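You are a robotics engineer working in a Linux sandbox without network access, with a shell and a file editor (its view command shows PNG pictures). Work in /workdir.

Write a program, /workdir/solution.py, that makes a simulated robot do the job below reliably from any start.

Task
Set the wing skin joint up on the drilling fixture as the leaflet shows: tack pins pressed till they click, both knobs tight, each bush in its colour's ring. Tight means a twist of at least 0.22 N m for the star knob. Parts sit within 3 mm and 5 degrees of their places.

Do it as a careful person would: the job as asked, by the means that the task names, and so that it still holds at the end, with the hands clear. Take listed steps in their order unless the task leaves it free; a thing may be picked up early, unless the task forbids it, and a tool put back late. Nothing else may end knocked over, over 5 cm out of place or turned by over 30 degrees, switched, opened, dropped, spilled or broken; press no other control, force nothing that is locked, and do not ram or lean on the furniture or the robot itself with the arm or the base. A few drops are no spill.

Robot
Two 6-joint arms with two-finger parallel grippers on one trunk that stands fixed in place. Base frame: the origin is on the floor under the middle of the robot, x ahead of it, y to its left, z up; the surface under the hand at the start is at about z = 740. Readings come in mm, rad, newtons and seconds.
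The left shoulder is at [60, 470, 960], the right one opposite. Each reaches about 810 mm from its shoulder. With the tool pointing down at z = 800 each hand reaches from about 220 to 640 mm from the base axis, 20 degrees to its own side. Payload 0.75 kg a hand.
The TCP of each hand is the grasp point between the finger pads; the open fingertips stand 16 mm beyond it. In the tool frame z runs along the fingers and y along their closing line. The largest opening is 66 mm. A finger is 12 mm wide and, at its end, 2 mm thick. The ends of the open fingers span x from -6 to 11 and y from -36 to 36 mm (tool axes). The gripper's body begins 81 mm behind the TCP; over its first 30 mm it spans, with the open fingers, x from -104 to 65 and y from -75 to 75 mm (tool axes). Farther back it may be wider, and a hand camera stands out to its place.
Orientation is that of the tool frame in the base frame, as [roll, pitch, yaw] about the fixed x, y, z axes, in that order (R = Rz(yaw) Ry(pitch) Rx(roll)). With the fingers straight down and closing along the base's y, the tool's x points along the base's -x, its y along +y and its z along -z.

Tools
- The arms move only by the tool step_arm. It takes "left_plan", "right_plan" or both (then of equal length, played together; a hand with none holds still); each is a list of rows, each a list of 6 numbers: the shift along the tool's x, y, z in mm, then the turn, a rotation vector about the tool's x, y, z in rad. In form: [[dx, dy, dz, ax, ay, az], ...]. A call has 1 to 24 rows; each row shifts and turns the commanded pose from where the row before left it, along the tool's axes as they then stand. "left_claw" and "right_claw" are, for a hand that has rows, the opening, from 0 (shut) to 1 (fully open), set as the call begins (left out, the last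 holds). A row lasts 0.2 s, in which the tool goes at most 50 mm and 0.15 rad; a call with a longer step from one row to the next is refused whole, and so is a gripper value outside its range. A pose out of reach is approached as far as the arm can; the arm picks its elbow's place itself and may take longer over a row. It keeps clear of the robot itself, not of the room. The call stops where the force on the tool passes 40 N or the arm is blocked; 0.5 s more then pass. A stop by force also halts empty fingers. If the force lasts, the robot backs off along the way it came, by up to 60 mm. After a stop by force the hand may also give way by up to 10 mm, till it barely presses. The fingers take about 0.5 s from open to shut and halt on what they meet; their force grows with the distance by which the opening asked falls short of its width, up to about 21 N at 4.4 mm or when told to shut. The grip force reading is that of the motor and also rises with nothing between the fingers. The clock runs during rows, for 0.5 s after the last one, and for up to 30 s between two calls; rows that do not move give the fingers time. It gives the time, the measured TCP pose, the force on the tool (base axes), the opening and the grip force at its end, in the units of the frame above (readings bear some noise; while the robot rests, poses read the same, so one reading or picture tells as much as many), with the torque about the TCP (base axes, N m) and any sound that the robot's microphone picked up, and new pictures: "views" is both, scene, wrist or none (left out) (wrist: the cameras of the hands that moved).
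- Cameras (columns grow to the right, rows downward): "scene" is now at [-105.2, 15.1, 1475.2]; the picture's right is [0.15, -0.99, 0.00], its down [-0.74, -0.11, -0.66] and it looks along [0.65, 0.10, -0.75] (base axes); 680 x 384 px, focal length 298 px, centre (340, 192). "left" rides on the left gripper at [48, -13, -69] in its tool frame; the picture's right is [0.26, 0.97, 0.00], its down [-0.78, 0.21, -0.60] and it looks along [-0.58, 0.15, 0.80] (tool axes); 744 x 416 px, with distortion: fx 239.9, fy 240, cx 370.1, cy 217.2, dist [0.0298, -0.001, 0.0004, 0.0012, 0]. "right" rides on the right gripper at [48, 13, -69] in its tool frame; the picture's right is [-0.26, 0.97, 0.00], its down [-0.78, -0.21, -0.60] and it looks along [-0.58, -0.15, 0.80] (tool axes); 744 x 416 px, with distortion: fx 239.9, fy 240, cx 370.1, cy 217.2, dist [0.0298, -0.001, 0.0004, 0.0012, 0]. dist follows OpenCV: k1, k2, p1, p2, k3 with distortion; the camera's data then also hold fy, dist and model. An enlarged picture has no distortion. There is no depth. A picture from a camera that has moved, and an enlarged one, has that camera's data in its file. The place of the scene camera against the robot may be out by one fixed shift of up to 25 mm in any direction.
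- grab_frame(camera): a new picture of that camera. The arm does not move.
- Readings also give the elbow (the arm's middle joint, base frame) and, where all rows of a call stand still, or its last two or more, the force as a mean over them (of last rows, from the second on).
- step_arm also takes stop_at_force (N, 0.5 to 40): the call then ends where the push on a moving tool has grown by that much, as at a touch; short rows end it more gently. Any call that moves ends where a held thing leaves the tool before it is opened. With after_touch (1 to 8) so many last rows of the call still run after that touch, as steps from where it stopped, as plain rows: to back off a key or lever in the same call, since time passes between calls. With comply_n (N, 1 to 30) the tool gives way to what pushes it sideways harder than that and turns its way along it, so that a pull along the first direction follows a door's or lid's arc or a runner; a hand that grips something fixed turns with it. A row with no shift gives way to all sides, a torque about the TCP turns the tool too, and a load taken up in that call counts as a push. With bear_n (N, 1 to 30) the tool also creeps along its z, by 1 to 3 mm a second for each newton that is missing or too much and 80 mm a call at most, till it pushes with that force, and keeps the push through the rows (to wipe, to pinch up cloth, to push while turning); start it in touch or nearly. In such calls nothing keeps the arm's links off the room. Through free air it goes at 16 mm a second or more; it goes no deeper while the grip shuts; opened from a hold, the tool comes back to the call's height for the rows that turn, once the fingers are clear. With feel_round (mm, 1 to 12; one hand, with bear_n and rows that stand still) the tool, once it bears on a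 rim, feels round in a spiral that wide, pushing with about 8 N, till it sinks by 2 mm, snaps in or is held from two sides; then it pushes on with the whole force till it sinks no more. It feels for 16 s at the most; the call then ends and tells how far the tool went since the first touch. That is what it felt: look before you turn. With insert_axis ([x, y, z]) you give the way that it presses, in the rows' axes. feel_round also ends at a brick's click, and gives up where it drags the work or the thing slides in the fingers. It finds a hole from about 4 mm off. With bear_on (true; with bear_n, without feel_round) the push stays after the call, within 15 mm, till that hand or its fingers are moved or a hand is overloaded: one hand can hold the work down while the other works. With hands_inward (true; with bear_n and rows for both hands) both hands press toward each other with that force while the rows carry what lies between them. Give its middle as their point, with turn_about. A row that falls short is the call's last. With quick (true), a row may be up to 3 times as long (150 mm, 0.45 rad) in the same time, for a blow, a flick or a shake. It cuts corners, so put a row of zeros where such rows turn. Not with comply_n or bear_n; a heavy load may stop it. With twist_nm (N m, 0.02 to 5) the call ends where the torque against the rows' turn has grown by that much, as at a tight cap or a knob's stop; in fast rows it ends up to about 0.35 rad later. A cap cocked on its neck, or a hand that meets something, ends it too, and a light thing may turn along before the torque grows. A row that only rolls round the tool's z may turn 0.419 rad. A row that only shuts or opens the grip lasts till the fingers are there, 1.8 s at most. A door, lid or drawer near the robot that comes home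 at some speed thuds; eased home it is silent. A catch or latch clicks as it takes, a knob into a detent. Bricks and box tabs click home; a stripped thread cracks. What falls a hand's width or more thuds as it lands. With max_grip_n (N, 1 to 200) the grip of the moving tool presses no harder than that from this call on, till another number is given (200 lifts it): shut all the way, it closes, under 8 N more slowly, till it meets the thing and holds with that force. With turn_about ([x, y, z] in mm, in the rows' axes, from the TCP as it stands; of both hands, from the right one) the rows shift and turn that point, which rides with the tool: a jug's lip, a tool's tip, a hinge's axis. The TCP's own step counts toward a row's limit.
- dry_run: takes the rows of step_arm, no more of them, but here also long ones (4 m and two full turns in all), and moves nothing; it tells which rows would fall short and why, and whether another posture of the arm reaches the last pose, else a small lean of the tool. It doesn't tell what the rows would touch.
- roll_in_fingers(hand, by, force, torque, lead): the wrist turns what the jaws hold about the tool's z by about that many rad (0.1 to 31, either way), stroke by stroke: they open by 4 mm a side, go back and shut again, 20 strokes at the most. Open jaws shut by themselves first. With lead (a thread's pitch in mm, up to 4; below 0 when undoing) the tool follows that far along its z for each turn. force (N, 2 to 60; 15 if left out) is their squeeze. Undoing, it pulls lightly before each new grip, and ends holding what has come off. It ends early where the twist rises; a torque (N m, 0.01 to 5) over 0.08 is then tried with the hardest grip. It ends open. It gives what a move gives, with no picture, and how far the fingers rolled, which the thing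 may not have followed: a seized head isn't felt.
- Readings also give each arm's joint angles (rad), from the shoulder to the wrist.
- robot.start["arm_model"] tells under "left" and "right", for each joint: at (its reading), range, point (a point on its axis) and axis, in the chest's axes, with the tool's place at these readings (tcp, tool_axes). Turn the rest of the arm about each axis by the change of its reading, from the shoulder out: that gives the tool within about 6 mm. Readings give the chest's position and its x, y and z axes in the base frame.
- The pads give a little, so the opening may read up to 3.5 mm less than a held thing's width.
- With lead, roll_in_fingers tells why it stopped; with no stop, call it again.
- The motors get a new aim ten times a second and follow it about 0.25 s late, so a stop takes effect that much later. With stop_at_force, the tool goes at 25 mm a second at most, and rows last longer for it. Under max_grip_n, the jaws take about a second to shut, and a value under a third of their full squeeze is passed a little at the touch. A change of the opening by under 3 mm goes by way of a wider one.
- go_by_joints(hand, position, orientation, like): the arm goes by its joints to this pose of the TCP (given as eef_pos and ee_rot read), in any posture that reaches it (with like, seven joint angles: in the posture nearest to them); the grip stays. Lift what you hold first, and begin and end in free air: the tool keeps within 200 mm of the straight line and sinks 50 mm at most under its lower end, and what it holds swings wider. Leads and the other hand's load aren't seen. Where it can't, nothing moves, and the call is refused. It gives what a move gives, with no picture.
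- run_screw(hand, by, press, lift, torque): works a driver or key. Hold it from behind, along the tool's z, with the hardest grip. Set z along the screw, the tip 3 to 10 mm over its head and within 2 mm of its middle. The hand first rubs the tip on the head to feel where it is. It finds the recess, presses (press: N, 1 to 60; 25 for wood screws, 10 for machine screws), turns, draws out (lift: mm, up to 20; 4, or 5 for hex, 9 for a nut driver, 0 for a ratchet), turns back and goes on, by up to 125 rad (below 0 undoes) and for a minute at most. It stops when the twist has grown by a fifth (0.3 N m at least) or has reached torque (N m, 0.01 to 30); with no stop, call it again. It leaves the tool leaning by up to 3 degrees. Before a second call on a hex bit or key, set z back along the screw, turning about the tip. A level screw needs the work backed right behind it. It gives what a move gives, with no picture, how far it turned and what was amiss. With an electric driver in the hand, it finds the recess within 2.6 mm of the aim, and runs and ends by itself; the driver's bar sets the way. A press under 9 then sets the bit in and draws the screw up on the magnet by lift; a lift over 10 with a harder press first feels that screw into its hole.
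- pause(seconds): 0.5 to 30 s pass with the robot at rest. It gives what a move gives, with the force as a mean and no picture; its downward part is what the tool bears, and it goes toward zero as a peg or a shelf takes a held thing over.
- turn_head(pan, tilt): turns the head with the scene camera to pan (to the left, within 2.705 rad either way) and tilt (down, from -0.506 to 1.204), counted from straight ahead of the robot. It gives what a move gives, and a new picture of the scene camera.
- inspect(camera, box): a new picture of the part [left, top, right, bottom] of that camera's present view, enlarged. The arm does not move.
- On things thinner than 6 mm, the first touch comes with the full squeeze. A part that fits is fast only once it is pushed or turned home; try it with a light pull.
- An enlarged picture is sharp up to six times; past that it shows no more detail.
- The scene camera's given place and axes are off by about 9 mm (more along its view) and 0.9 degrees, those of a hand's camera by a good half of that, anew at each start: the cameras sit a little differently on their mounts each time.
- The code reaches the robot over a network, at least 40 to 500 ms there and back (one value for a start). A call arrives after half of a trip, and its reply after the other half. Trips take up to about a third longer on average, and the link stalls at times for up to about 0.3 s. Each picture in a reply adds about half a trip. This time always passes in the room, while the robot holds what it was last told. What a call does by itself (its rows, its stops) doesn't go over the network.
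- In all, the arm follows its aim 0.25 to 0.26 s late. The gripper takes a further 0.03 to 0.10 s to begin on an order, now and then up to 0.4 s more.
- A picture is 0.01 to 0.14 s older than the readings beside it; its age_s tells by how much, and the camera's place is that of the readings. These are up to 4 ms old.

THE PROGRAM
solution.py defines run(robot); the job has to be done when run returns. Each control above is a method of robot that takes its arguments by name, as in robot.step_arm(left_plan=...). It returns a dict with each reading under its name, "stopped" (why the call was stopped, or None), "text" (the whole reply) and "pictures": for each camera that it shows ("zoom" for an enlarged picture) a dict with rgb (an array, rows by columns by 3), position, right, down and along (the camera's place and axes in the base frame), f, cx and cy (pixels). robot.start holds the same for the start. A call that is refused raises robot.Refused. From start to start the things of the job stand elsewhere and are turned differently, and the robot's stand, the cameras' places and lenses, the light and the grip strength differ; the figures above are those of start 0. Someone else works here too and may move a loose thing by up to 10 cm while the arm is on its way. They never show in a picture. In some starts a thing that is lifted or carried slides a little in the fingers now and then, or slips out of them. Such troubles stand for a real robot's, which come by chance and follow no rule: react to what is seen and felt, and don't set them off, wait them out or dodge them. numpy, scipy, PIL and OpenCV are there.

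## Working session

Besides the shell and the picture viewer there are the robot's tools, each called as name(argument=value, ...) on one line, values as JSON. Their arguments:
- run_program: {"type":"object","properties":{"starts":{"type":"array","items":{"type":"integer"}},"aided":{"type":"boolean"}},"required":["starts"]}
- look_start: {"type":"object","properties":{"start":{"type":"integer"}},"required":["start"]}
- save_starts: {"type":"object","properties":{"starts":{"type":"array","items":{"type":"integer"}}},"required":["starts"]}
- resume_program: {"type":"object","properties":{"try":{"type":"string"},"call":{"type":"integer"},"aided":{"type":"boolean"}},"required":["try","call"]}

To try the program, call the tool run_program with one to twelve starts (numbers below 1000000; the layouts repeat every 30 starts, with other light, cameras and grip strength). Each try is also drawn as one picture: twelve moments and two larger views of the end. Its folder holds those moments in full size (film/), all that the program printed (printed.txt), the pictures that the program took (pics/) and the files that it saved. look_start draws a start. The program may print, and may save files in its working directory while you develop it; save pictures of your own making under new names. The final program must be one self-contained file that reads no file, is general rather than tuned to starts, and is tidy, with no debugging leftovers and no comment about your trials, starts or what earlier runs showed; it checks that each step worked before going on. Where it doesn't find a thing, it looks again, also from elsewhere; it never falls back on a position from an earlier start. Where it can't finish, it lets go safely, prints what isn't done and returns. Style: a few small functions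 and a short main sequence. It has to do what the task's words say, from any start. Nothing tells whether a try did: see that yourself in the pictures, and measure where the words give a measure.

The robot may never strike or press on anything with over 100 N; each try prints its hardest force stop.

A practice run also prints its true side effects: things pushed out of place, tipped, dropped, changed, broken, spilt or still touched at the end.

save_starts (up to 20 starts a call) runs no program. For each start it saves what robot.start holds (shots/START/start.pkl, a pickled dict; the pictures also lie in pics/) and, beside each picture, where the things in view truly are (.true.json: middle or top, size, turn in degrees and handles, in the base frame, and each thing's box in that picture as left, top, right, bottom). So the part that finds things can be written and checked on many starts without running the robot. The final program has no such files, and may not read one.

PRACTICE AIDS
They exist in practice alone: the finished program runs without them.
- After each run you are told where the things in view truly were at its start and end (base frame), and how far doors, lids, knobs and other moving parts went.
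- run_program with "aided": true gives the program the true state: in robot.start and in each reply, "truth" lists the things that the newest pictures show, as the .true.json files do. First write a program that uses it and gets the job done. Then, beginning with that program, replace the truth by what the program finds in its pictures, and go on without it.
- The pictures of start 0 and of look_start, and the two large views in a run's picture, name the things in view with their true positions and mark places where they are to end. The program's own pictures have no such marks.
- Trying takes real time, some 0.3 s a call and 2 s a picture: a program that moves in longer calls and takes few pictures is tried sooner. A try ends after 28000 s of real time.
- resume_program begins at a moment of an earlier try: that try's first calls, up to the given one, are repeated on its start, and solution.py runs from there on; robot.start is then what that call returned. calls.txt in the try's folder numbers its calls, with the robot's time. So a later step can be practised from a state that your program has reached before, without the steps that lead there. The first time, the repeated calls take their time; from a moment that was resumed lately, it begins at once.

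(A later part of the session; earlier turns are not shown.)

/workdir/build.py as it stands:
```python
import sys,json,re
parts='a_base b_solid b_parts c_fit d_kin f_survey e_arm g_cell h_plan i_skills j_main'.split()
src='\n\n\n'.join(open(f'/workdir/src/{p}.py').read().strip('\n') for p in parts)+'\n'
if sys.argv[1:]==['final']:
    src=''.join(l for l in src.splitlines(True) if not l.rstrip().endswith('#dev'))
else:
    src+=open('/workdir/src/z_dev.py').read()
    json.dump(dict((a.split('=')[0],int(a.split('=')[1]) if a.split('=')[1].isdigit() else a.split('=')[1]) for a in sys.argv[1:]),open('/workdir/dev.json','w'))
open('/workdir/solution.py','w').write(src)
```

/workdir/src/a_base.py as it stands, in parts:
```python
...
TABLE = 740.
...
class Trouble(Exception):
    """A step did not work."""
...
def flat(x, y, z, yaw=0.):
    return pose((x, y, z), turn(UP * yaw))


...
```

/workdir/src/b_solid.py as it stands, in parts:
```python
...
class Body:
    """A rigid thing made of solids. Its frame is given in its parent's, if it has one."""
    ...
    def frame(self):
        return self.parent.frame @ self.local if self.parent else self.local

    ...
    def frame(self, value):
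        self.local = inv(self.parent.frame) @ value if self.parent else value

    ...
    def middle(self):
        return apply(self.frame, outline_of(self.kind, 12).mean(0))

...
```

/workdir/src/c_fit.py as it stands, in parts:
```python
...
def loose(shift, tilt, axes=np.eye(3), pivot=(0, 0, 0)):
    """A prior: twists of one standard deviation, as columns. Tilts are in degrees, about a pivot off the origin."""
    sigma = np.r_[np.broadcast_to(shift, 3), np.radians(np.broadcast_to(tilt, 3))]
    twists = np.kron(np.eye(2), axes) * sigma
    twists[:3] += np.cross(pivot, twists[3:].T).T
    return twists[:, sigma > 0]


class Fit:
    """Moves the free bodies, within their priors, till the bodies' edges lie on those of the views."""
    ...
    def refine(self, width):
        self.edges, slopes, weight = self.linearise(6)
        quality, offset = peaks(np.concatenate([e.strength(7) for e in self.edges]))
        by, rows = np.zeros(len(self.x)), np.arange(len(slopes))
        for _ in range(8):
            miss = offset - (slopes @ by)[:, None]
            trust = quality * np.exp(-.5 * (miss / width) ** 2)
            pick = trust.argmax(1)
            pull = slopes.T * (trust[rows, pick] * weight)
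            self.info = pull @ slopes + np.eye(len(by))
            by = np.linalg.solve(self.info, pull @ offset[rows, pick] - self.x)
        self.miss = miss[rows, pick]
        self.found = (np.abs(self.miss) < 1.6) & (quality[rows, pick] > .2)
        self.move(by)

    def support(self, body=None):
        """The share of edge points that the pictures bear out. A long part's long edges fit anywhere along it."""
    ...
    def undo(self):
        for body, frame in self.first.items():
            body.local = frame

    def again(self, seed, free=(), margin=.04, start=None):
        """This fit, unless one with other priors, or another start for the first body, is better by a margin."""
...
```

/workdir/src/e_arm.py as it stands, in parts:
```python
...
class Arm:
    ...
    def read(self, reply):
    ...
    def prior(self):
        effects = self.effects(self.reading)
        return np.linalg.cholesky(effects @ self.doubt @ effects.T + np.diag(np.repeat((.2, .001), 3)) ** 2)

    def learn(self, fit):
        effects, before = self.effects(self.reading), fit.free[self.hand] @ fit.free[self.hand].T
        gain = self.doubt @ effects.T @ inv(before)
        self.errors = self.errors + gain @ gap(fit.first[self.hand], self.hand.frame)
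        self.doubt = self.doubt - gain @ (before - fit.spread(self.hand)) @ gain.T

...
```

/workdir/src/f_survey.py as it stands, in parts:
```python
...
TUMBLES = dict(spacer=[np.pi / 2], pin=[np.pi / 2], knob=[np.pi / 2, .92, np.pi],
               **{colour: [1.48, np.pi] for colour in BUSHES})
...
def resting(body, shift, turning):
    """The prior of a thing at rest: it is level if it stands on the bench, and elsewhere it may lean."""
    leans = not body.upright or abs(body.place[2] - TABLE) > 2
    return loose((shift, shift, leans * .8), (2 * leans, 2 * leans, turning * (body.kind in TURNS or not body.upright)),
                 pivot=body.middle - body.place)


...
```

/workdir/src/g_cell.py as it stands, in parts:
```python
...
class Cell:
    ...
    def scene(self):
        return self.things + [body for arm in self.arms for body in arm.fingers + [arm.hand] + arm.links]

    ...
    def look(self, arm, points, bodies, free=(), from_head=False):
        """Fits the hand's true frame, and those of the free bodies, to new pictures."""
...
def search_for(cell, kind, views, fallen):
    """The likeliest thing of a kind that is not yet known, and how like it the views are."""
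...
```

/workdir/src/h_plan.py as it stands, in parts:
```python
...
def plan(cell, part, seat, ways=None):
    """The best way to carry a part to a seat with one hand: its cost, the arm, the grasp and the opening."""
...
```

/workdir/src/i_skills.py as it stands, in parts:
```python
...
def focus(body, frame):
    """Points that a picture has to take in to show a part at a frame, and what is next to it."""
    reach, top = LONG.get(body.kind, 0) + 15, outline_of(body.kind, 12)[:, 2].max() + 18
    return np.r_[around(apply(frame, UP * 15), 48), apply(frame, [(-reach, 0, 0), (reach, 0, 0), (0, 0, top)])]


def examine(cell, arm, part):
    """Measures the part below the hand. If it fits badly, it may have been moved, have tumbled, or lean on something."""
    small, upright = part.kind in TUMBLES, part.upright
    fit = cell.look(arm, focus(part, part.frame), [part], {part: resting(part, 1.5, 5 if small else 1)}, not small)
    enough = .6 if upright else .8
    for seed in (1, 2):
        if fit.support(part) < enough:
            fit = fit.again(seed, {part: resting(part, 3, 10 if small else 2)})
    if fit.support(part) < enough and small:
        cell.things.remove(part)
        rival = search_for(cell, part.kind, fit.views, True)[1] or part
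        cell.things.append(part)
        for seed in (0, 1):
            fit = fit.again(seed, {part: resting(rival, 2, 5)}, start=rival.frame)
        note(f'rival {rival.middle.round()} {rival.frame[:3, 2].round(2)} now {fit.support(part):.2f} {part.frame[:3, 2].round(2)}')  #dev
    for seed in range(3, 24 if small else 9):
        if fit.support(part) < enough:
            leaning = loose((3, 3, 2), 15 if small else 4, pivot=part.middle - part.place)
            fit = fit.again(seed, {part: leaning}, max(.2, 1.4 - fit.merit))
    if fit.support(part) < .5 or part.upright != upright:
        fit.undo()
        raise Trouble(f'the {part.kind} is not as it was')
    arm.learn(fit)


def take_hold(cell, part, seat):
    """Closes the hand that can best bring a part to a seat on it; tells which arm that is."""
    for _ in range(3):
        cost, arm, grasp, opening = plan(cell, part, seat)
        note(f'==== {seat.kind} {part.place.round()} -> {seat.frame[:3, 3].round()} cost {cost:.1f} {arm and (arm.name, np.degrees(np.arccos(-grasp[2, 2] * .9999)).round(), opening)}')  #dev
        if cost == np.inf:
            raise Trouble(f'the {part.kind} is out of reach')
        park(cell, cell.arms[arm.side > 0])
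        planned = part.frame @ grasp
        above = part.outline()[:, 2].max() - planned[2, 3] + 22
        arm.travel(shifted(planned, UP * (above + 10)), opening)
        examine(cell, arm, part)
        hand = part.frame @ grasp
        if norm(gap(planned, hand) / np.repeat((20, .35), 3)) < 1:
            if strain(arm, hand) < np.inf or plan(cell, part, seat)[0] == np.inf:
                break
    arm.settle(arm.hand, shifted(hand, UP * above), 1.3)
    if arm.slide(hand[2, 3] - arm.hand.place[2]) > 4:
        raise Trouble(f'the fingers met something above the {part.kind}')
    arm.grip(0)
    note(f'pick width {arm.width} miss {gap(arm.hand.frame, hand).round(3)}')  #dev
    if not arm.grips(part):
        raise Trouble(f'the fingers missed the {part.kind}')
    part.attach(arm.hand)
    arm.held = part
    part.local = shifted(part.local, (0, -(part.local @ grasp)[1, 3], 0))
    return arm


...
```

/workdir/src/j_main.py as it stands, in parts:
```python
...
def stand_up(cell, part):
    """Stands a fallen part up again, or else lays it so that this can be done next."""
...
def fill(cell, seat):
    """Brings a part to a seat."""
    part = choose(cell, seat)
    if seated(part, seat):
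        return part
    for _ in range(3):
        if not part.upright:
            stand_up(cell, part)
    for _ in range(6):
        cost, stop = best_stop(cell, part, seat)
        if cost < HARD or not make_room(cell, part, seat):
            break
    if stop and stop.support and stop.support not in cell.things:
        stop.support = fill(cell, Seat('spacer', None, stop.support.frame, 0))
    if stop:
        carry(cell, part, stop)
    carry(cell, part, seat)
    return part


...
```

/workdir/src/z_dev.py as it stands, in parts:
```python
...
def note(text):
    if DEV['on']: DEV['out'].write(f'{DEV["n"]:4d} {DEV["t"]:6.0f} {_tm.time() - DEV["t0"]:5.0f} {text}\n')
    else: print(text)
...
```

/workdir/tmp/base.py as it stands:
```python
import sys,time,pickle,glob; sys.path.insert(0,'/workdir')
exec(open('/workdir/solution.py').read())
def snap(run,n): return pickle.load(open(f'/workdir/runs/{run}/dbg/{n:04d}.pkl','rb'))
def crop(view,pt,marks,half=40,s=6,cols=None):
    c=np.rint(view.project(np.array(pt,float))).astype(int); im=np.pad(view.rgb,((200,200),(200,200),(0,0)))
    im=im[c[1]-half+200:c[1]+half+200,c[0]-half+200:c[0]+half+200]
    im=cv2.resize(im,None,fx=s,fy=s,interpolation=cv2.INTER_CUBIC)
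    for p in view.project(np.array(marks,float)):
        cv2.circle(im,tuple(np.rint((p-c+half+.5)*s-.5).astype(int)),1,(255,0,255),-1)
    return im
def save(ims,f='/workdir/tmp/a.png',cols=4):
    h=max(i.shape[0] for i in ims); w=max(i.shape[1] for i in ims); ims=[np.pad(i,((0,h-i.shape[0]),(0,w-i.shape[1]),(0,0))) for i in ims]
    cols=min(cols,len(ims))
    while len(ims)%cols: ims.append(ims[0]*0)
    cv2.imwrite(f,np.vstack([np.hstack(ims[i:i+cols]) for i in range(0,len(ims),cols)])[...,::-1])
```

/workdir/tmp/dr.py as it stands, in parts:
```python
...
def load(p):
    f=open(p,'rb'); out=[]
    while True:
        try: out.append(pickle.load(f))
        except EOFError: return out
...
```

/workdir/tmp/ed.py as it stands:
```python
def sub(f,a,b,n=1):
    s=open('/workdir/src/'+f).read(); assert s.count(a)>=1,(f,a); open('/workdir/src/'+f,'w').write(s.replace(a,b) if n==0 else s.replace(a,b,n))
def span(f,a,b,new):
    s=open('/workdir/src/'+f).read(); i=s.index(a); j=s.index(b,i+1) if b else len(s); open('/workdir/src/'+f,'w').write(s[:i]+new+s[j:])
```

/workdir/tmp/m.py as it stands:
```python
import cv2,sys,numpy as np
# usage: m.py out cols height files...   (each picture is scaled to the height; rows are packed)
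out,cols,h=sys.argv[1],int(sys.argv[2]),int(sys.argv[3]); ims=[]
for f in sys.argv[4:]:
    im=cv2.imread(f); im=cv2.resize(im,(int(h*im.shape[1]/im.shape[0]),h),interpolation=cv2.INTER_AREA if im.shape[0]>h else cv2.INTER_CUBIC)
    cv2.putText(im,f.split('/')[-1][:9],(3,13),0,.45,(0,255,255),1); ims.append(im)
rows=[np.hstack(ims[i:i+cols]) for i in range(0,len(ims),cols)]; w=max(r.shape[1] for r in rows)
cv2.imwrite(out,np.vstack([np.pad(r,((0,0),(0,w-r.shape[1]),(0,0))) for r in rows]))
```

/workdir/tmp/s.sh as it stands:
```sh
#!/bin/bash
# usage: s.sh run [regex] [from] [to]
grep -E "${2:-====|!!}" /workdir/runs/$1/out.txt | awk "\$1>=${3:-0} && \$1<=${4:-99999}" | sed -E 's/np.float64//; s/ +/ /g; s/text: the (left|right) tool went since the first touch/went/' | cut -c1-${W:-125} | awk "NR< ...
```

```bash
cd /workdir && cat > tmp/t2.py <<'E'
exec(open('/workdir/tmp/base.py').read())
show=lambda f:0
for run,n in [a.split(':') for a in sys.argv[1:]]:
    cell,views,bodies,free=snap(run if '_' in run else '036_start'+run,int(n)); part=bodies[0]; arm=next(a for a in cell.arms if a.hand in free)
    cell.look=lambda arm,points,bodies,free=(),from_head=False: Fit(views,bodies,cell.scene(),{arm.hand:arm.prior(),**dict(free)})
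    cell.view=lambda *a: views[0]
    out=[]; note=lambda t: out.append(t) if 'maybe' not in t else 0
    arm.learn=lambda fit: out.append(f'OK {fit.support(part):.2f}')
    t=time.time(); m=part.middle
    try: examine(cell,arm,part)
    except Trouble as e: out.append(f'!! {e}')
    print(run,n,part.kind,m.round(),'->',part.middle.round(),part.frame[:3,2].round(2),*out,f'{time.time()-t:.0f}s')
E
(OMP_NUM_THREADS=1 python tmp/t2.py 10:1910 4:914 3:153 10:75 4:101 10:1839 034_start10:239 4:587 4:598 4:620 5:524 5:665 5:684 5:705 > tmp/o1.txt &  OMP_NUM_THREADS=1 python tmp/t2.py 4:1074 4:1128 10:2103 10:1864 10:1886 10:1979 10:1951 5:977 029_start11:759 029_start11:447 029_start13:265 031_start10:323 > tmp/o2.txt; wait); cat tmp/o1.txt tmp/o2.txt | cut -c1-200
```

```text
10 1910 yellow [317.  11. 771.] -> [321.   1. 768.] [0.   0.01 1.  ] rival [321.   0. 771.] [0. 0. 1.] now 0.55 [0. 0. 1.] OK 0.89 2s
4 914 yellow [342.  -4. 771.] -> [343. -13. 771.] [0. 0. 1.] rival [342. -14. 771.] [0. 0. 1.] now 0.75 [0. 0. 1.] OK 0.75 2s
3 153 stringer [305.  45. 745.] -> [305.  45. 745.] [0. 0. 1.] !! the stringer is not as it was 1s
10 75 board [304. 239. 748.] -> [304. 239. 748.] [0. 0. 1.] !! the board is not as it was 1s
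4 101 skin [588. 343. 745.] -> [588. 343. 745.] [0. 0. 1.] !! the skin is not as it was 1s
10 1839 yellow [ 457. -203.  771.] -> [ 459. -206.  771.] [0.01 0.34 0.94] rival [ 455. -205.  785.] [ 0.   -1.    0.09] now 0.30 [0. 0. 1.] OK 0.85 1s
034_start10 239 yellow [ 457. -202.  771.] -> [ 453. -207.  782.] [-0.   -0.04  1.  ] rival [ 453. -207.  782.] [-0.   -0.04  1.  ] now 0.45 [-0.01 -0.06  1.  ] !! the yellow is not as it was 3s
4 587 knob [ 408. -455.  756.] -> [ 407. -454.  759.] [ 0.87 -0.5  -0.03] rival [ 407. -454.  759.] [ 0.87 -0.5  -0.03] now 0.61 [ 0.87 -0.5  -0.03] !! the knob is not as it was 3s
4 598 knob [ 407. -454.  759.] -> [ 407. -452.  759.] [ 0.86 -0.51 -0.  ] rival [ 407. -452.  759.] [ 0.86 -0.51  0.  ] now 0.72 [ 0.86 -0.51 -0.  ] OK 0.72 7s
4 620 knob [345.  -2. 755.] -> [348.   6. 755.] [0. 0. 1.] OK 0.68 0s
5 524 knob [ 492. -494.  758.] -> [ 492. -493.  758.] [ 0.76 -0.16  0.63] rival [ 493. -493.  758.] [ 0.78 -0.18  0.6 ] now 0.61 [ 0.76 -0.16  0.63] OK 0.61 6s
5 665 knob [468. 588. 755.] -> [467. 587. 755.] [0. 0. 1.] OK 0.60 0s
5 684 knob [449. 604. 758.] -> [449. 602. 757.] [-0.73 -0.28  0.62] rival [449. 602. 757.] [-0.74 -0.29  0.61] now 0.65 [-0.73 -0.28  0.62] OK 0.65 6s
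5 705 knob [333.   5. 755.] -> [343.  -2. 756.] [0. 0. 1.] rival [343.  -2. 756.] [0. 0. 1.] now 0.65 [0. 0. 1.] OK 0.65 5s
4 1074 white [472.   3. 820.] -> [472.   3. 820.] [ 1.   -0.01  0.08] rival [474.   2. 822.] [0.99 0.08 0.08] now 0.46 [1.   0.08 0.04] !! the white is not as it was 5s
4 1128 white [340.  -4. 771.] -> [347.   7. 771.] [0. 0. 1.] rival [347.   8. 771.] [0. 0. 1.] now 0.80 [0. 0. 1.] OK 0.80 2s
10 2103 white [488. -45. 822.] -> [483. -45. 823.] [-0.11 -0.98  0.15] OK 0.97 0s
10 1864 yellow [ 355. -155.  749.] -> [ 356. -155.  750.] [ 0.99 -0.    0.17] rival [ 356. -155.  750.] [ 0.99 -0.    0.16] now 0.76 [ 0.99 -0.    0.17] OK 0.76 3s
10 1886 yellow [311.   7. 749.] -> [311.   9. 748.] [0.71 0.68 0.16] rival [310.   8. 748.] [0.72 0.69 0.13] now 0.70 [0.71 0.68 0.16] OK 0.70 3s
10 1979 yellow [ 474. -511.  771.] -> [ 478. -507.  771.] [0. 0. 1.] rival [ 478. -506.  771.] [0. 0. 1.] now 0.83 [0. 0. 1.] OK 0.83 2s
10 1951 yellow [319.  18. 771.] -> [320.  18. 767.] [0.   0.01 1.  ] rival [320.  16. 771.] [0. 0. 1.] now 0.58 [0. 0. 1.] OK 0.88 2s
5 977 white [348. 176. 750.] -> [349. 175. 750.] [-1.    0.06  0.06] rival [349. 175. 750.] [-1.    0.06  0.06] now 0.70 [-1.    0.06  0.06] OK 0.70 5s
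029_start11 759 yellow [ 724. -272.  771.] -> [ 722. -273.  771.] [0. 0. 1.] OK 0.79 0s
029_start11 447 spacer [285.  13. 752.] -> [287.  17. 752.] [0. 0. 1.] OK 0.72 0s
029_start13 265 spacer [319. -12. 751.] -> [319. -12. 751.] [0.07 1.   0.01] rival [320. -12. 751.] [ 0.06  1.   -0.02] now 0.49 [ 0.06  1.   -0.02] !! the spacer is not as it was 3s
031_start10 323 pin [350. -41. 746.] -> [350. -41. 746.] [-0.49  0.87 -0.02] rival [350. -40. 746.] [-0.48  0.88 -0.  ] now 0.01 [-0.48  0.88 -0.  ] !! the pin is not as it was 3s
```

```bash
cd /workdir && cat > tmp/t3.py <<'E'
exec(open('/workdir/tmp/base.py').read())
def carry(cell,part,seat):
    c,arm,g,o=plan(cell,part,seat); h=part.frame@g
    print(f'   carry {part.kind} {part.middle.round()} {part.frame[:3,2].round(1)} -> {seat.frame[:3,3].round()} {seat.frame[:3,2].round(1)} cost {c:.1f} {arm.name} hand z {h[:3,2].round(2)} along {abs(g[2,1]):.2f} open {o:.0f} {time.time()-t:.0f}s'); part.frame=seat.frame
for f in sys.argv[1:]:
    cell=pickle.load(open('/workdir/runs/'+f,'rb'))
    for part in [p for p in cell.things if not p.upright]:
        print(f,part.kind,part.middle.round(),part.frame[:3,2].round(2)); t=time.time()
        try:
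            for _ in range(3):
                if not part.upright: stand_up(cell,part)
        except Trouble as e: print('   !!',e,f'{time.time()-t:.0f}s')
E
(OMP_NUM_THREADS=1 python tmp/t3.py 036_start4/state1050_2.pkl 036_start5/state0858_5.pkl > tmp/o1.txt & OMP_NUM_THREADS=1 python tmp/t3.py 036_start10/state2128_1.pkl > tmp/o2.txt; wait);  cat tmp/o1.txt tmp/o2.txt | cut -c1-200
```

```text
036_start4/state1050_2.pkl blue [455.  76. 801.] [-0.    0.99  0.11]
   carry blue [455.  76. 801.] [-0.   1.   0.1] -> [317. -27. 747.] [0.7 0.7 0.1] cost 9.8 left hand z [-0.01  0.11 -0.99] along 1.00 open 58 4s
   carry blue [338.  -5. 750.] [0.7 0.7 0.1] -> [342.  -2. 740.] [0. 0. 1.] cost 10.1 left hand z [-0.4  -0.4  -0.82] along 0.00 open 36 6s
036_start5/state0858_5.pkl yellow [ 647. -270.  750.] [0.48 0.87 0.11]
   carry yellow [ 647. -270.  750.] [0.5 0.9 0.1] -> [311. -19. 747.] [0.7 0.7 0.1] cost 11.4 right hand z [ 0.21  0.39 -0.9 ] along 0.00 open 29 3s
   carry yellow [332.   2. 750.] [0.7 0.7 0.1] -> [336.   6. 740.] [0. 0. 1.] cost 10.3 left hand z [-0.4  -0.4  -0.82] along 0.00 open 36 5s
036_start10/state2128_1.pkl knob [ 351. -535.  749.] [ 0.02 -0.04 -1.  ]
   carry knob [ 351. -535.  749.] [ 0. -0. -1.] -> [316.  52. 758.] [0. 1. 0.] cost 11.2 right hand z [-0.27  0.55 -0.79] along 0.00 open 53 13s
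   carry knob [316.  67. 758.] [0. 1. 0.] -> [316.  11. 740.] [0. 0. 1.] cost 14.1 left hand z [ 0.   -0.64 -0.77] along 0.00 open 53 15s
036_start10/state2128_1.pkl white [481. -47. 822.] [-0.06 -0.98  0.2 ]
   carry white [481. -47. 822.] [-0.1 -1.   0.2] -> [346. -14. 747.] [-0.  -1.   0.1] cost 21.2 left hand z [-0.07 -0.66 -0.75] along 0.00 open 36 4s
   carry white [346. -44. 750.] [-0.  -1.   0.1] -> [316. -49. 740.] [0. 0. 1.] cost 4.6 right hand z [-0.    0.64 -0.77] along 0.00 open 36 7s
```

```bash
cd /workdir && python tmp/m.py tmp/a.png 2 417 runs/031_start10/dbg/0323.jpg runs/029_start13/dbg/0265.jpg runs/036_start4/dbg/1074.jpg runs/036_start10/dbg/2103.jpg; N=40 W=150 bash tmp/s.sh 036_start10 . 2100 2110 | grep -v "check\|maybe\|again\|swing"
```

```text
2100 5840 4565 find white 0.38 (array([488.1, -45.2, 821.7]), array([-0.12, -0.99, 0.02]))
2100 5840 4573 ==== white [492. -15. 821.] -> [316. -44. 747.] cost 29.9 ('left', (135.0), 36)
2103 5864 4584 look white 0.31/31 |x| 0.9
2103 5864 4584 settle palm off 3.59 miss [-3.6 0.1 -1. ] [-150. 2. 10.]
2104 5868 4587 settle palm off 0.52 miss [-0.3 0.4 5.8] [-15. -2. 3.]
2105 5872 4589 settle palm off 0.43 miss [0.4 0.2 1.6] [-13. -2. 3.]
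2109 5879 4594 !! the fingers met something above the white
```

View /workdir/tmp/a.png

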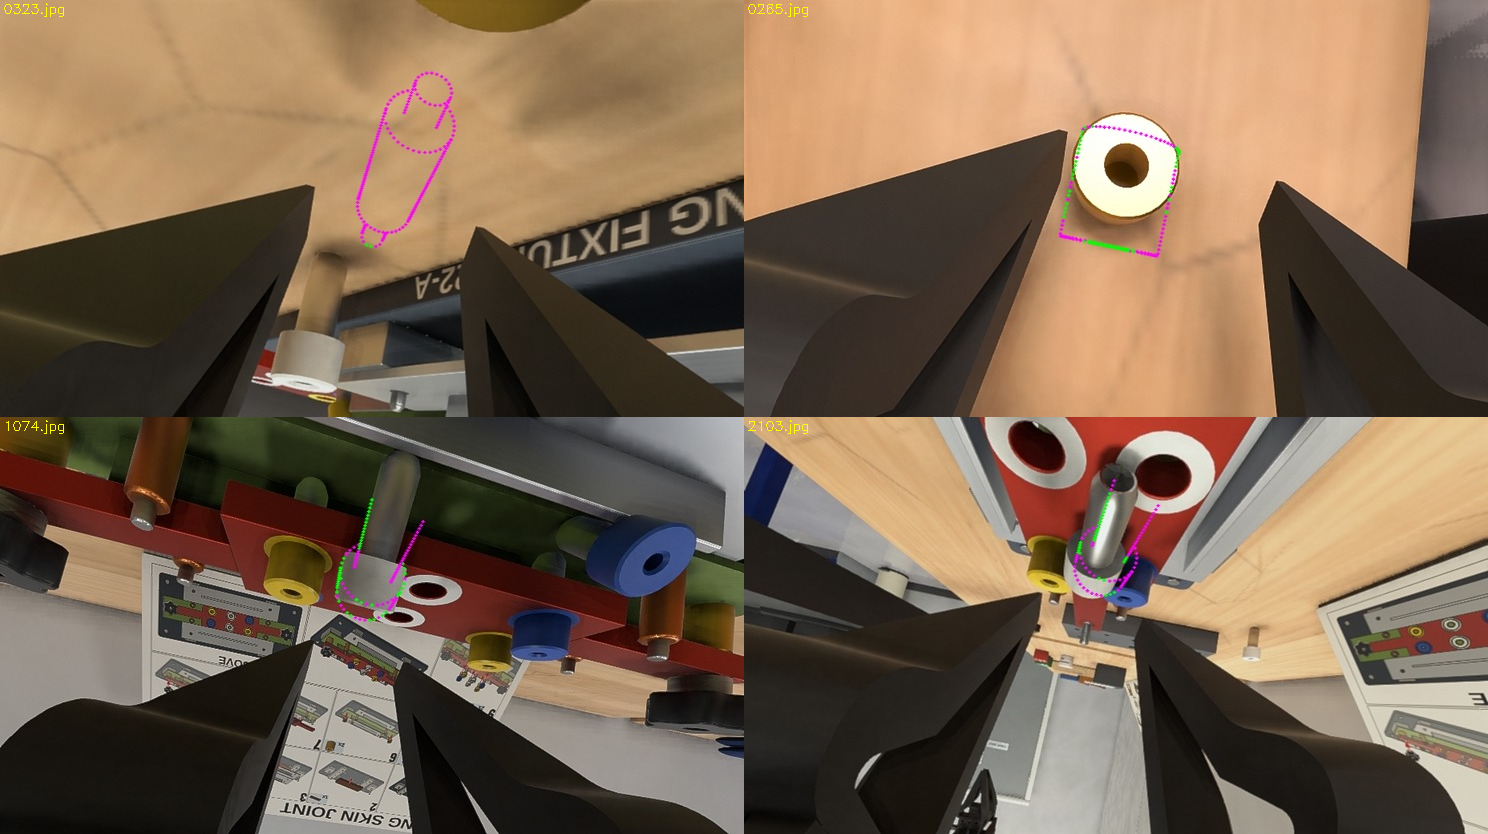

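```bash
cd /workdir && cat > tmp/e.py <<'E'
exec(open('/workdir/tmp/ed.py').read())
span('i_skills.py','def examine','def take_hold','''def rivals(cell, part, views):
    """Other frames that a small part may have: the one that a new search finds, and standing on the bench."""
    cell.things.remove(part)
    found = search_for(cell, part.kind, views, True)[1]
    cell.things.append(part)
    return [Body(part.kind, flat(*part.middle[:2], TABLE))] * (part.kind != 'pin') + [found] * bool(found)


def examine(cell, arm, part):
    """Measures the part below the hand. If it fits badly, it may have been moved, have tumbled, or lean on something."""
    small, upright = part.kind in TUMBLES, part.upright
    fit = cell.look(arm, focus(part, part.frame), [part], {part: resting(part, 1.5, 5 if small else 1)}, not (small and upright))
    enough = .6 if upright else .8
    for seed in (1, 2):
        if fit.support(part) < enough:
            fit = fit.again(seed, {part: resting(part, 3, 10 if small else 2)})
    if small and fit.support(part) < enough:
        for rival, seed in itertools.product(rivals(cell, part, fit.views[:1]), (0, 1)):
            fit = fit.again(seed, {part: resting(rival, 3, 5)}, max(.04, 1.05 - fit.merit), rival.frame)
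        note(f'rival now {fit.support(part):.2f} {part.middle.round()} {part.frame[:3, 2].round(2)}')  #dev
    for seed in range(3, 24 if small else 9):
        if fit.support(part) < enough:
            leaning = loose((3, 3, 2), 15 if small else 4, pivot=part.middle - part.place)
            fit = fit.again(seed, {part: leaning}, max(.2, 1.25 - fit.merit))
    note(f'examined {fit.support(part):.2f} {part.middle.round()} {part.frame[:3, 2].round(2)}')  #dev
    if fit.support(part) < .5:
        fit.undo()
        raise Trouble(f'the {part.kind} is not where it was')
    arm.learn(fit)
    if part.upright != upright:
        raise Trouble(f'the {part.kind} is not as it seemed')


''')
E
python tmp/e.py; python build.py; (OMP_NUM_THREADS=1 python tmp/t2.py 10:1910 4:914 10:1839 034_start10:239 4:587 4:598 5:705 > tmp/o1.txt &  OMP_NUM_THREADS=1 python tmp/t2.py 4:1074 4:1128 10:2103 10:1951 029_start13:265 031_start10:323 > tmp/o2.txt; wait); cat tmp/o1.txt tmp/o2.txt | sed 's/examined.*\] OK/OK/; s/examined.*\] !!/!!/' | cut -c1-200
```

```text
10 1910 yellow [317.  11. 771.] -> [321.   1. 768.] [0.   0.01 1.  ] rival now 0.55 [321.   1. 771.] [0. 0. 1.] OK 0.89 2s
4 914 yellow [342.  -4. 771.] -> [343. -12. 771.] [0. 0. 1.] rival now 0.75 [343. -12. 771.] [0. 0. 1.] OK 0.75 2s
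10 1839 yellow [ 457. -203.  771.] -> [ 459. -206.  771.] [0.01 0.34 0.94] rival now 0.30 [ 458. -204.  771.] [0. 0. 1.] OK 0.85 1s
034_start10 239 yellow [ 457. -202.  771.] -> [ 458. -206.  770.] [0.01 0.35 0.94] rival now 0.30 [ 457. -204.  771.] [0. 0. 1.] OK 0.90 2s
4 587 knob [ 408. -455.  756.] -> [ 407. -453.  759.] [ 0.87 -0.5  -0.03] rival now 0.60 [ 407. -453.  759.] [ 0.87 -0.5  -0.03] OK 0.60 !! the knob is not as it seemed 4s
4 598 knob [ 407. -454.  759.] -> [ 407. -452.  759.] [ 0.86 -0.51 -0.  ] rival now 0.72 [ 407. -452.  759.] [ 0.86 -0.51 -0.  ] OK 0.72 8s
5 705 knob [333.   5. 755.] -> [343.  -2. 756.] [0. 0. 1.] rival now 0.64 [343.  -2. 756.] [0. 0. 1.] OK 0.64 6s
4 1074 white [472.   3. 820.] -> [472.   2. 817.] [0.59 0.01 0.81] rival now 0.46 [473.   2. 821.] [1.   0.08 0.04] OK 0.66 6s
4 1128 white [340.  -4. 771.] -> [347.   7. 771.] [0. 0. 1.] rival now 0.79 [347.   7. 771.] [0. 0. 1.] OK 0.79 3s
10 2103 white [488. -45. 822.] -> [483. -45. 823.] [-0.11 -0.98  0.15] OK 0.97 0s
10 1951 yellow [319.  18. 771.] -> [320.  18. 767.] [0.   0.01 1.  ] rival now 0.58 [320.  18. 771.] [0. 0. 1.] OK 0.88 3s
029_start13 265 spacer [319. -12. 751.] -> [321. -15. 752.] [0. 0. 1.] rival now 0.93 [321. -15. 752.] [0. 0. 1.] OK 0.93 !! the spacer is not as it seemed 2s
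031_start10 323 pin [350. -41. 746.] -> [350. -41. 746.] [-0.49  0.87 -0.02] rival now 0.01 [350. -40. 746.] [-0.48  0.88 -0.  ] !! the pin is not where it was 3s
```

```bash
cd /workdir && python - <<'E'
exec(open('/workdir/tmp/ed.py').read())
sub('j_main.py','''    for _ in range(6):
        try:
            return step''','''    for _ in range(8):
        try:
            return step''')
E
python build.py drop=pin:0,spacer:0,blue:0,white:10 && (OMP_NUM_THREADS=1 timeout 500 python tmp/pl.py 3 6 > tmp/o1.txt & OMP_NUM_THREADS=1 timeout 500 python tmp/pl.py 7 8 > tmp/o2.txt; wait); cat tmp/o1.txt tmp/o2.txt | sed -E 's/\*\[[^]]*\]/*/g'
```

```text
start 3 [500.  40.] board:4l25b0 skin:11l30b15 skin:1l10b0 stringer:2l25b0 pin*:0r0 pin:1l25 pin*:0r0 pin:1l25 pin:1r20 pin:1r10 spacer:1r5 spacer*:2r5 spacer:0l0 jig*:0r5b0 jig:3l20b0 knob:0r5 knob:0l0 yellow:2r30 yellow:8r45 blue:5r45 blue:3r30 white:2r30 white:7r35 53
start 6 [501. -60.] stringer*:1l10b0 board*:0l0b0 board:1r20b0 skin*:0l0b0 skin:6r30b0 skin:5l35b15 stringer*:0l0b0 stringer:1r20b0 pin:5r40 pin:3r30 pin:0r5 pin:0r0 spacer:0r0 spacer*:0r0 spacer:0l10 jig:2r20b0 knob:0r0 knob:0l10 yellow:1r5 yellow:3r40 blue:1r20 blue:1r10 white:1r15 white:2r25 66
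start 7 [500.  40.] blue*:9r50 board:4l20b0 skin:10l35b15 skin:4l10b0 stringer:2l25b0 spacer*:1r0 pin*:0r5 pin:0l5 pin*:0r5 pin:0l0 pin:1r20 pin:1r10 spacer:0r5 spacer*:6r40 spacer:0l0 jig*:1r15b0 jig:2l25b0 knob:1r5 knob:0l0 yellow:1r20 yellow*:0r5 yellow:1l15 blue:5r45 blue:2r30 white:2r30 white:7r45 57
start 8 [451.  90.] board:1l0b0 skin:1l10b0 skin:0l0b0 stringer:0l0b0 spacer*:0r10 pin*:0r0 pin:0l0 pin*:0r0 pin:0l0 pin:1r20 pin:1r15 spacer:0r5 spacer*:1r15 spacer:0l0 jig*:5r0b15 jig:0l0b0 knob:1r5 knob:1l0 yellow:1r25 yellow:5l35 blue:6r50 blue:4r30 white:4r45 white*:0r0 white:0l5 54
```

run_program(starts=[3,6,7,8])

```text
start 3: the program ran to its end; ended at 2364 s after 935 calls; force stops 0; side effects: dj spacer1 on the floor; picture: runs/037_start3/film.png
truly, at the start (base frame, mm): backing board middle [316.0, 325.0, 748.0], turned -87.0 degrees; skin panel middle [525.0, 303.0, 752.0], turned 154.0 degrees; skin panel middle [595.0, 546.0, 752.0], turned 1.0 degrees; primed splice stringer middle [312.0, 43.0, 752.0], turned -85.0 degrees; drill jig bar middle [466.0, -216.0, 746.0], turned 0.0 degrees; blue slip bush middle [575.0, -476.0, 761.0], turned -38.0 degrees; blue slip bush middle [369.0, -277.0, 761.0], turned -102.0 degrees; yellow slip bush middle [685.0, -168.0, 761.0], turned -92.0 degrees; yellow slip bush middle [708.0, -374.0, 761.0], turned 111.0 degrees; white slip bush middle [284.0, -359.0, 761.0], turned 116.0 degrees; white slip bush middle [590.0, -156.0, 761.0], turned 28.0 degrees; brass spacer middle [403.0, -69.0, 752.0], turned -118.0 degrees; brass spacer middle [282.0, -277.0, 752.0], turned 67.0 degrees; copper tack pin middle [423.0, -320.0, 784.0], turned -90.0 degrees; copper tack pin middle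 [423.0, -370.0, 784.0], turned -90.0 degrees; copper tack pin middle [469.0, -320.0, 784.0], turned -90.0 degrees
truly, at the end (base frame, mm): backing board middle [500.0, 39.0, 760.0], turned -90.0 degrees; skin panel middle [462.0, 40.0, 780.0], turned 90.0 degrees; skin panel middle [538.0, 40.0, 780.0], turned -90.0 degrees; primed splice stringer middle [500.0, 40.0, 784.0], turned -90.0 degrees; drill jig bar middle [483.0, 39.0, 820.0], turned 96.0 degrees; blue slip bush middle [575.0, -476.0, 761.0], turned -38.0 degrees; blue slip bush middle [369.0, -277.0, 761.0], turned -102.0 degrees; yellow slip bush middle [685.0, -168.0, 761.0], turned -92.0 degrees; yellow slip bush middle [708.0, -374.0, 761.0], turned 111.0 degrees; white slip bush middle [284.0, -359.0, 761.0], turned 116.0 degrees; white slip bush middle [590.0, -156.0, 761.0], turned 28.0 degrees; brass spacer middle [500.0, -115.0, 788.0], turned -74.0 degrees; brass spacer middle [390.0, -445.0, 12.0], turned -167.0 degrees; copper tack pin middle [479.0, -60.0, 788.0], turned -19.0 degrees; copper tack pin middle [521.0, 140.0, 789.0], turned 105.0 degrees; copper tack pin middle [479.0, 140.0, 788.0], turned -43.0 degrees
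gave up spacer no spacer is to be seen
Not done: jig, knob, knob, yellow, yellow, blue, blue, white, white (the jig does not come up).

start 6: the program ran to its end; ended at 3498 s after 1170 calls; force stops 0; side effects: none; picture: runs/037_start6/film.png
truly, at the start (base frame, mm): backing board middle [304.0, 280.0, 748.0], turned -91.0 degrees; skin panel middle [493.0, 229.0, 752.0], turned 3.0 degrees; skin panel middle [687.0, 379.0, 752.0], turned -169.0 degrees; primed splice stringer middle [365.0, -33.0, 752.0], turned -92.0 degrees; drill jig bar middle [451.0, -312.0, 746.0], turned -179.0 degrees; blue slip bush middle [572.0, -519.0, 761.0], turned -166.0 degrees; blue slip bush middle [401.0, -402.0, 761.0], turned 104.0 degrees; yellow slip bush middle [339.0, -474.0, 761.0], turned 106.0 degrees; yellow slip bush middle [711.0, -282.0, 761.0], turned -6.0 degrees; white slip bush middle [606.0, -136.0, 761.0], turned 88.0 degrees; white slip bush middle [595.0, -565.0, 761.0], turned 80.0 degrees; brass spacer middle [410.0, -598.0, 752.0], turned 43.0 degrees; brass spacer middle [280.0, -220.0, 752.0], turned 97.0 degrees; copper tack pin middle [477.0, -417.0, 784.0], turned -88.0 degrees; copper tack pin middle [479.0, -467.0, 784.0], turned -88.0 degrees; copper tack pin middle [523.0, -416.0, 784.0], turned -88.0 degrees
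truly, at the end (base frame, mm): backing board middle [501.0, -59.0, 760.0], turned -90.0 degrees; skin panel middle [538.0, -60.0, 780.0], turned -90.0 degrees; skin panel middle [462.0, -60.0, 780.0], turned 90.0 degrees; primed splice stringer middle [500.0, -60.0, 784.0], turned -90.0 degrees; drill jig bar middle [500.0, -60.0, 806.0], turned -90.0 degrees; blue slip bush middle [485.0, -10.0, 805.0], turned -78.0 degrees; blue slip bush middle [517.0, -110.0, 805.0], turned 89.0 degrees; yellow slip bush middle [484.0, -111.0, 805.0], turned 127.0 degrees; white slip bush middle [606.0, -136.0, 761.0], turned 88.0 degrees; white slip bush middle [459.0, -83.0, 792.0], turned 140.0 degrees; brass spacer middle [501.0, -215.0, 788.0], turned 140.0 degrees; copper tack pin middle [477.0, -417.0, 784.0], turned -88.0 degrees; copper tack pin middle [479.0, -467.0, 784.0], turned -88.0 degrees; copper tack pin middle [480.0, -385.0, 747.0], turned 83.0 degrees; copper tack pin middle [525.0, -466.0, 784.0], turned -88.0 degrees; star knob middle [500.0, 95.0, 825.0], turned 58.0 degrees
gave up pin the fallen pin cannot be grasped
gave up pin the fallen pin cannot be grasped
gave up pin the fallen pin cannot be grasped
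gave up pin the fallen pin cannot be grasped
gave up white the white is not where it was
gave up white the white is not where it was

start 7: the program ran to its end; ended at 3235 s after 1232 calls; force stops 0; side effects: none; picture: runs/037_start7/film.png
truly, at the start (base frame, mm): backing board middle [316.0, 352.0, 748.0], turned -90.0 degrees; skin panel middle [497.0, 288.0, 752.0], turned 1.0 degrees; skin panel middle [532.0, 514.0, 752.0], turned 135.0 degrees; primed splice stringer middle [354.0, 46.0, 752.0], turned 83.0 degrees; drill jig bar middle [467.0, -195.0, 746.0], turned 0.0 degrees; blue slip bush middle [553.0, -259.0, 761.0], turned -170.0 degrees; blue slip bush middle [620.0, -11.0, 761.0], turned -121.0 degrees; yellow slip bush middle [431.0, -509.0, 761.0], turned 172.0 degrees; yellow slip bush middle [653.0, -333.0, 761.0], turned -23.0 degrees; white slip bush middle [674.0, -261.0, 761.0], turned -156.0 degrees; white slip bush middle [617.0, -105.0, 761.0], turned -100.0 degrees; brass spacer middle [303.0, -316.0, 752.0], turned 173.0 degrees; brass spacer middle [679.0, -155.0, 752.0], turned 175.0 degrees; copper tack pin middle [397.0, -326.0, 784.0], turned -88.0 degrees; copper tack pin middle [398.0, -376.0, 784.0], turned -88.0 degrees; copper tack pin middle [443.0, -325.0, 784.0], turned -88.0 degrees
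truly, at the end (base frame, mm): backing board middle [500.0, 40.0, 760.0], turned -90.0 degrees; skin panel middle [462.0, 40.0, 780.0], turned 90.0 degrees; skin panel middle [538.0, 40.0, 780.0], turned -90.0 degrees; primed splice stringer middle [500.0, 40.0, 784.0], turned 90.0 degrees; drill jig bar middle [501.0, 39.0, 806.0], turned 90.0 degrees; blue slip bush middle [485.0, 89.0, 805.0], turned -151.0 degrees; blue slip bush middle [517.0, -10.0, 805.0], turned -91.0 degrees; yellow slip bush middle [516.0, 89.0, 805.0], turned -97.0 degrees; yellow slip bush middle [485.0, -10.0, 805.0], turned -23.0 degrees; white slip bush middle [485.0, 39.0, 805.0], turned -171.0 degrees; brass spacer middle [501.0, -115.0, 788.0], turned 76.0 degrees; brass spacer middle [500.0, 195.0, 788.0], turned -89.0 degrees; copper tack pin middle [521.0, 140.0, 788.0], turned -16.0 degrees; copper tack pin middle [479.0, -60.0, 788.0], turned 122.0 degrees; copper tack pin middle [521.0, -60.0, 788.0], turned -87.0 degrees; copper tack pin middle [479.0, 140.0, 788.0], turned 0.0 degrees

start 8: the program ran to its end; ended at 502 s after 186 calls; force stops 0; side effects: none; picture: runs/037_start8/film.png
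truly, at the start (base frame, mm): backing board middle [267.0, 414.0, 748.0], turned 101.0 degrees; skin panel middle [485.0, 362.0, 752.0], turned 7.0 degrees; skin panel middle [513.0, 581.0, 752.0], turned -114.0 degrees; primed splice stringer middle [288.0, 115.0, 752.0], turned -91.0 degrees; drill jig bar middle [442.0, -140.0, 746.0], turned 2.0 degrees; blue slip bush middle [399.0, -381.0, 761.0], turned 144.0 degrees; blue slip bush middle [710.0, -247.0, 761.0], turned 40.0 degrees; yellow slip bush middle [567.0, 15.0, 761.0], turned 94.0 degrees; yellow slip bush middle [620.0, -304.0, 761.0], turned 77.0 degrees; white slip bush middle [681.0, -140.0, 761.0], turned 110.0 degrees; white slip bush middle [268.0, -430.0, 761.0], turned 2.0 degrees; brass spacer middle [648.0, -366.0, 752.0], turned -155.0 degrees; brass spacer middle [585.0, -216.0, 752.0], turned 158.0 degrees; copper tack pin middle [361.0, -270.0, 784.0], turned -91.0 degrees; copper tack pin middle [360.0, -320.0, 784.0], turned -91.0 degrees; copper tack pin middle [407.0, -271.0, 784.0], turned -91.0 degrees
truly, at the end (base frame, mm): backing board middle [266.0, 414.0, 748.0], turned 101.0 degrees; skin panel middle [485.0, 362.0, 752.0], turned 7.0 degrees; skin panel middle [513.0, 581.0, 752.0], turned -114.0 degrees; primed splice stringer middle [288.0, 115.0, 752.0], turned -91.0 degrees; drill jig bar middle [442.0, -140.0, 746.0], turned 2.0 degrees; blue slip bush middle [399.0, -381.0, 761.0], turned 144.0 degrees; blue slip bush middle [710.0, -247.0, 761.0], turned 40.0 degrees; yellow slip bush middle [567.0, 15.0, 761.0], turned 94.0 degrees; yellow slip bush middle [620.0, -304.0, 761.0], turned 77.0 degrees; white slip bush middle [681.0, -140.0, 761.0], turned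 110.0 degrees; white slip bush middle [268.0, -430.0, 761.0], turned 2.0 degrees; brass spacer middle [648.0, -366.0, 752.0], turned -155.0 degrees; brass spacer middle [585.0, -216.0, 752.0], turned 158.0 degrees; copper tack pin middle [361.0, -270.0, 784.0], turned -91.0 degrees; copper tack pin middle [360.0, -320.0, 784.0], turned -91.0 degrees; copper tack pin middle [407.0, -271.0, 784.0], turned -91.0 degrees
Not done: board, skin, skin, stringer, pin, pin, pin, pin, spacer, spacer, jig, knob, knob, yellow, yellow, blue, blue, white, white (the fingers missed the board).
```

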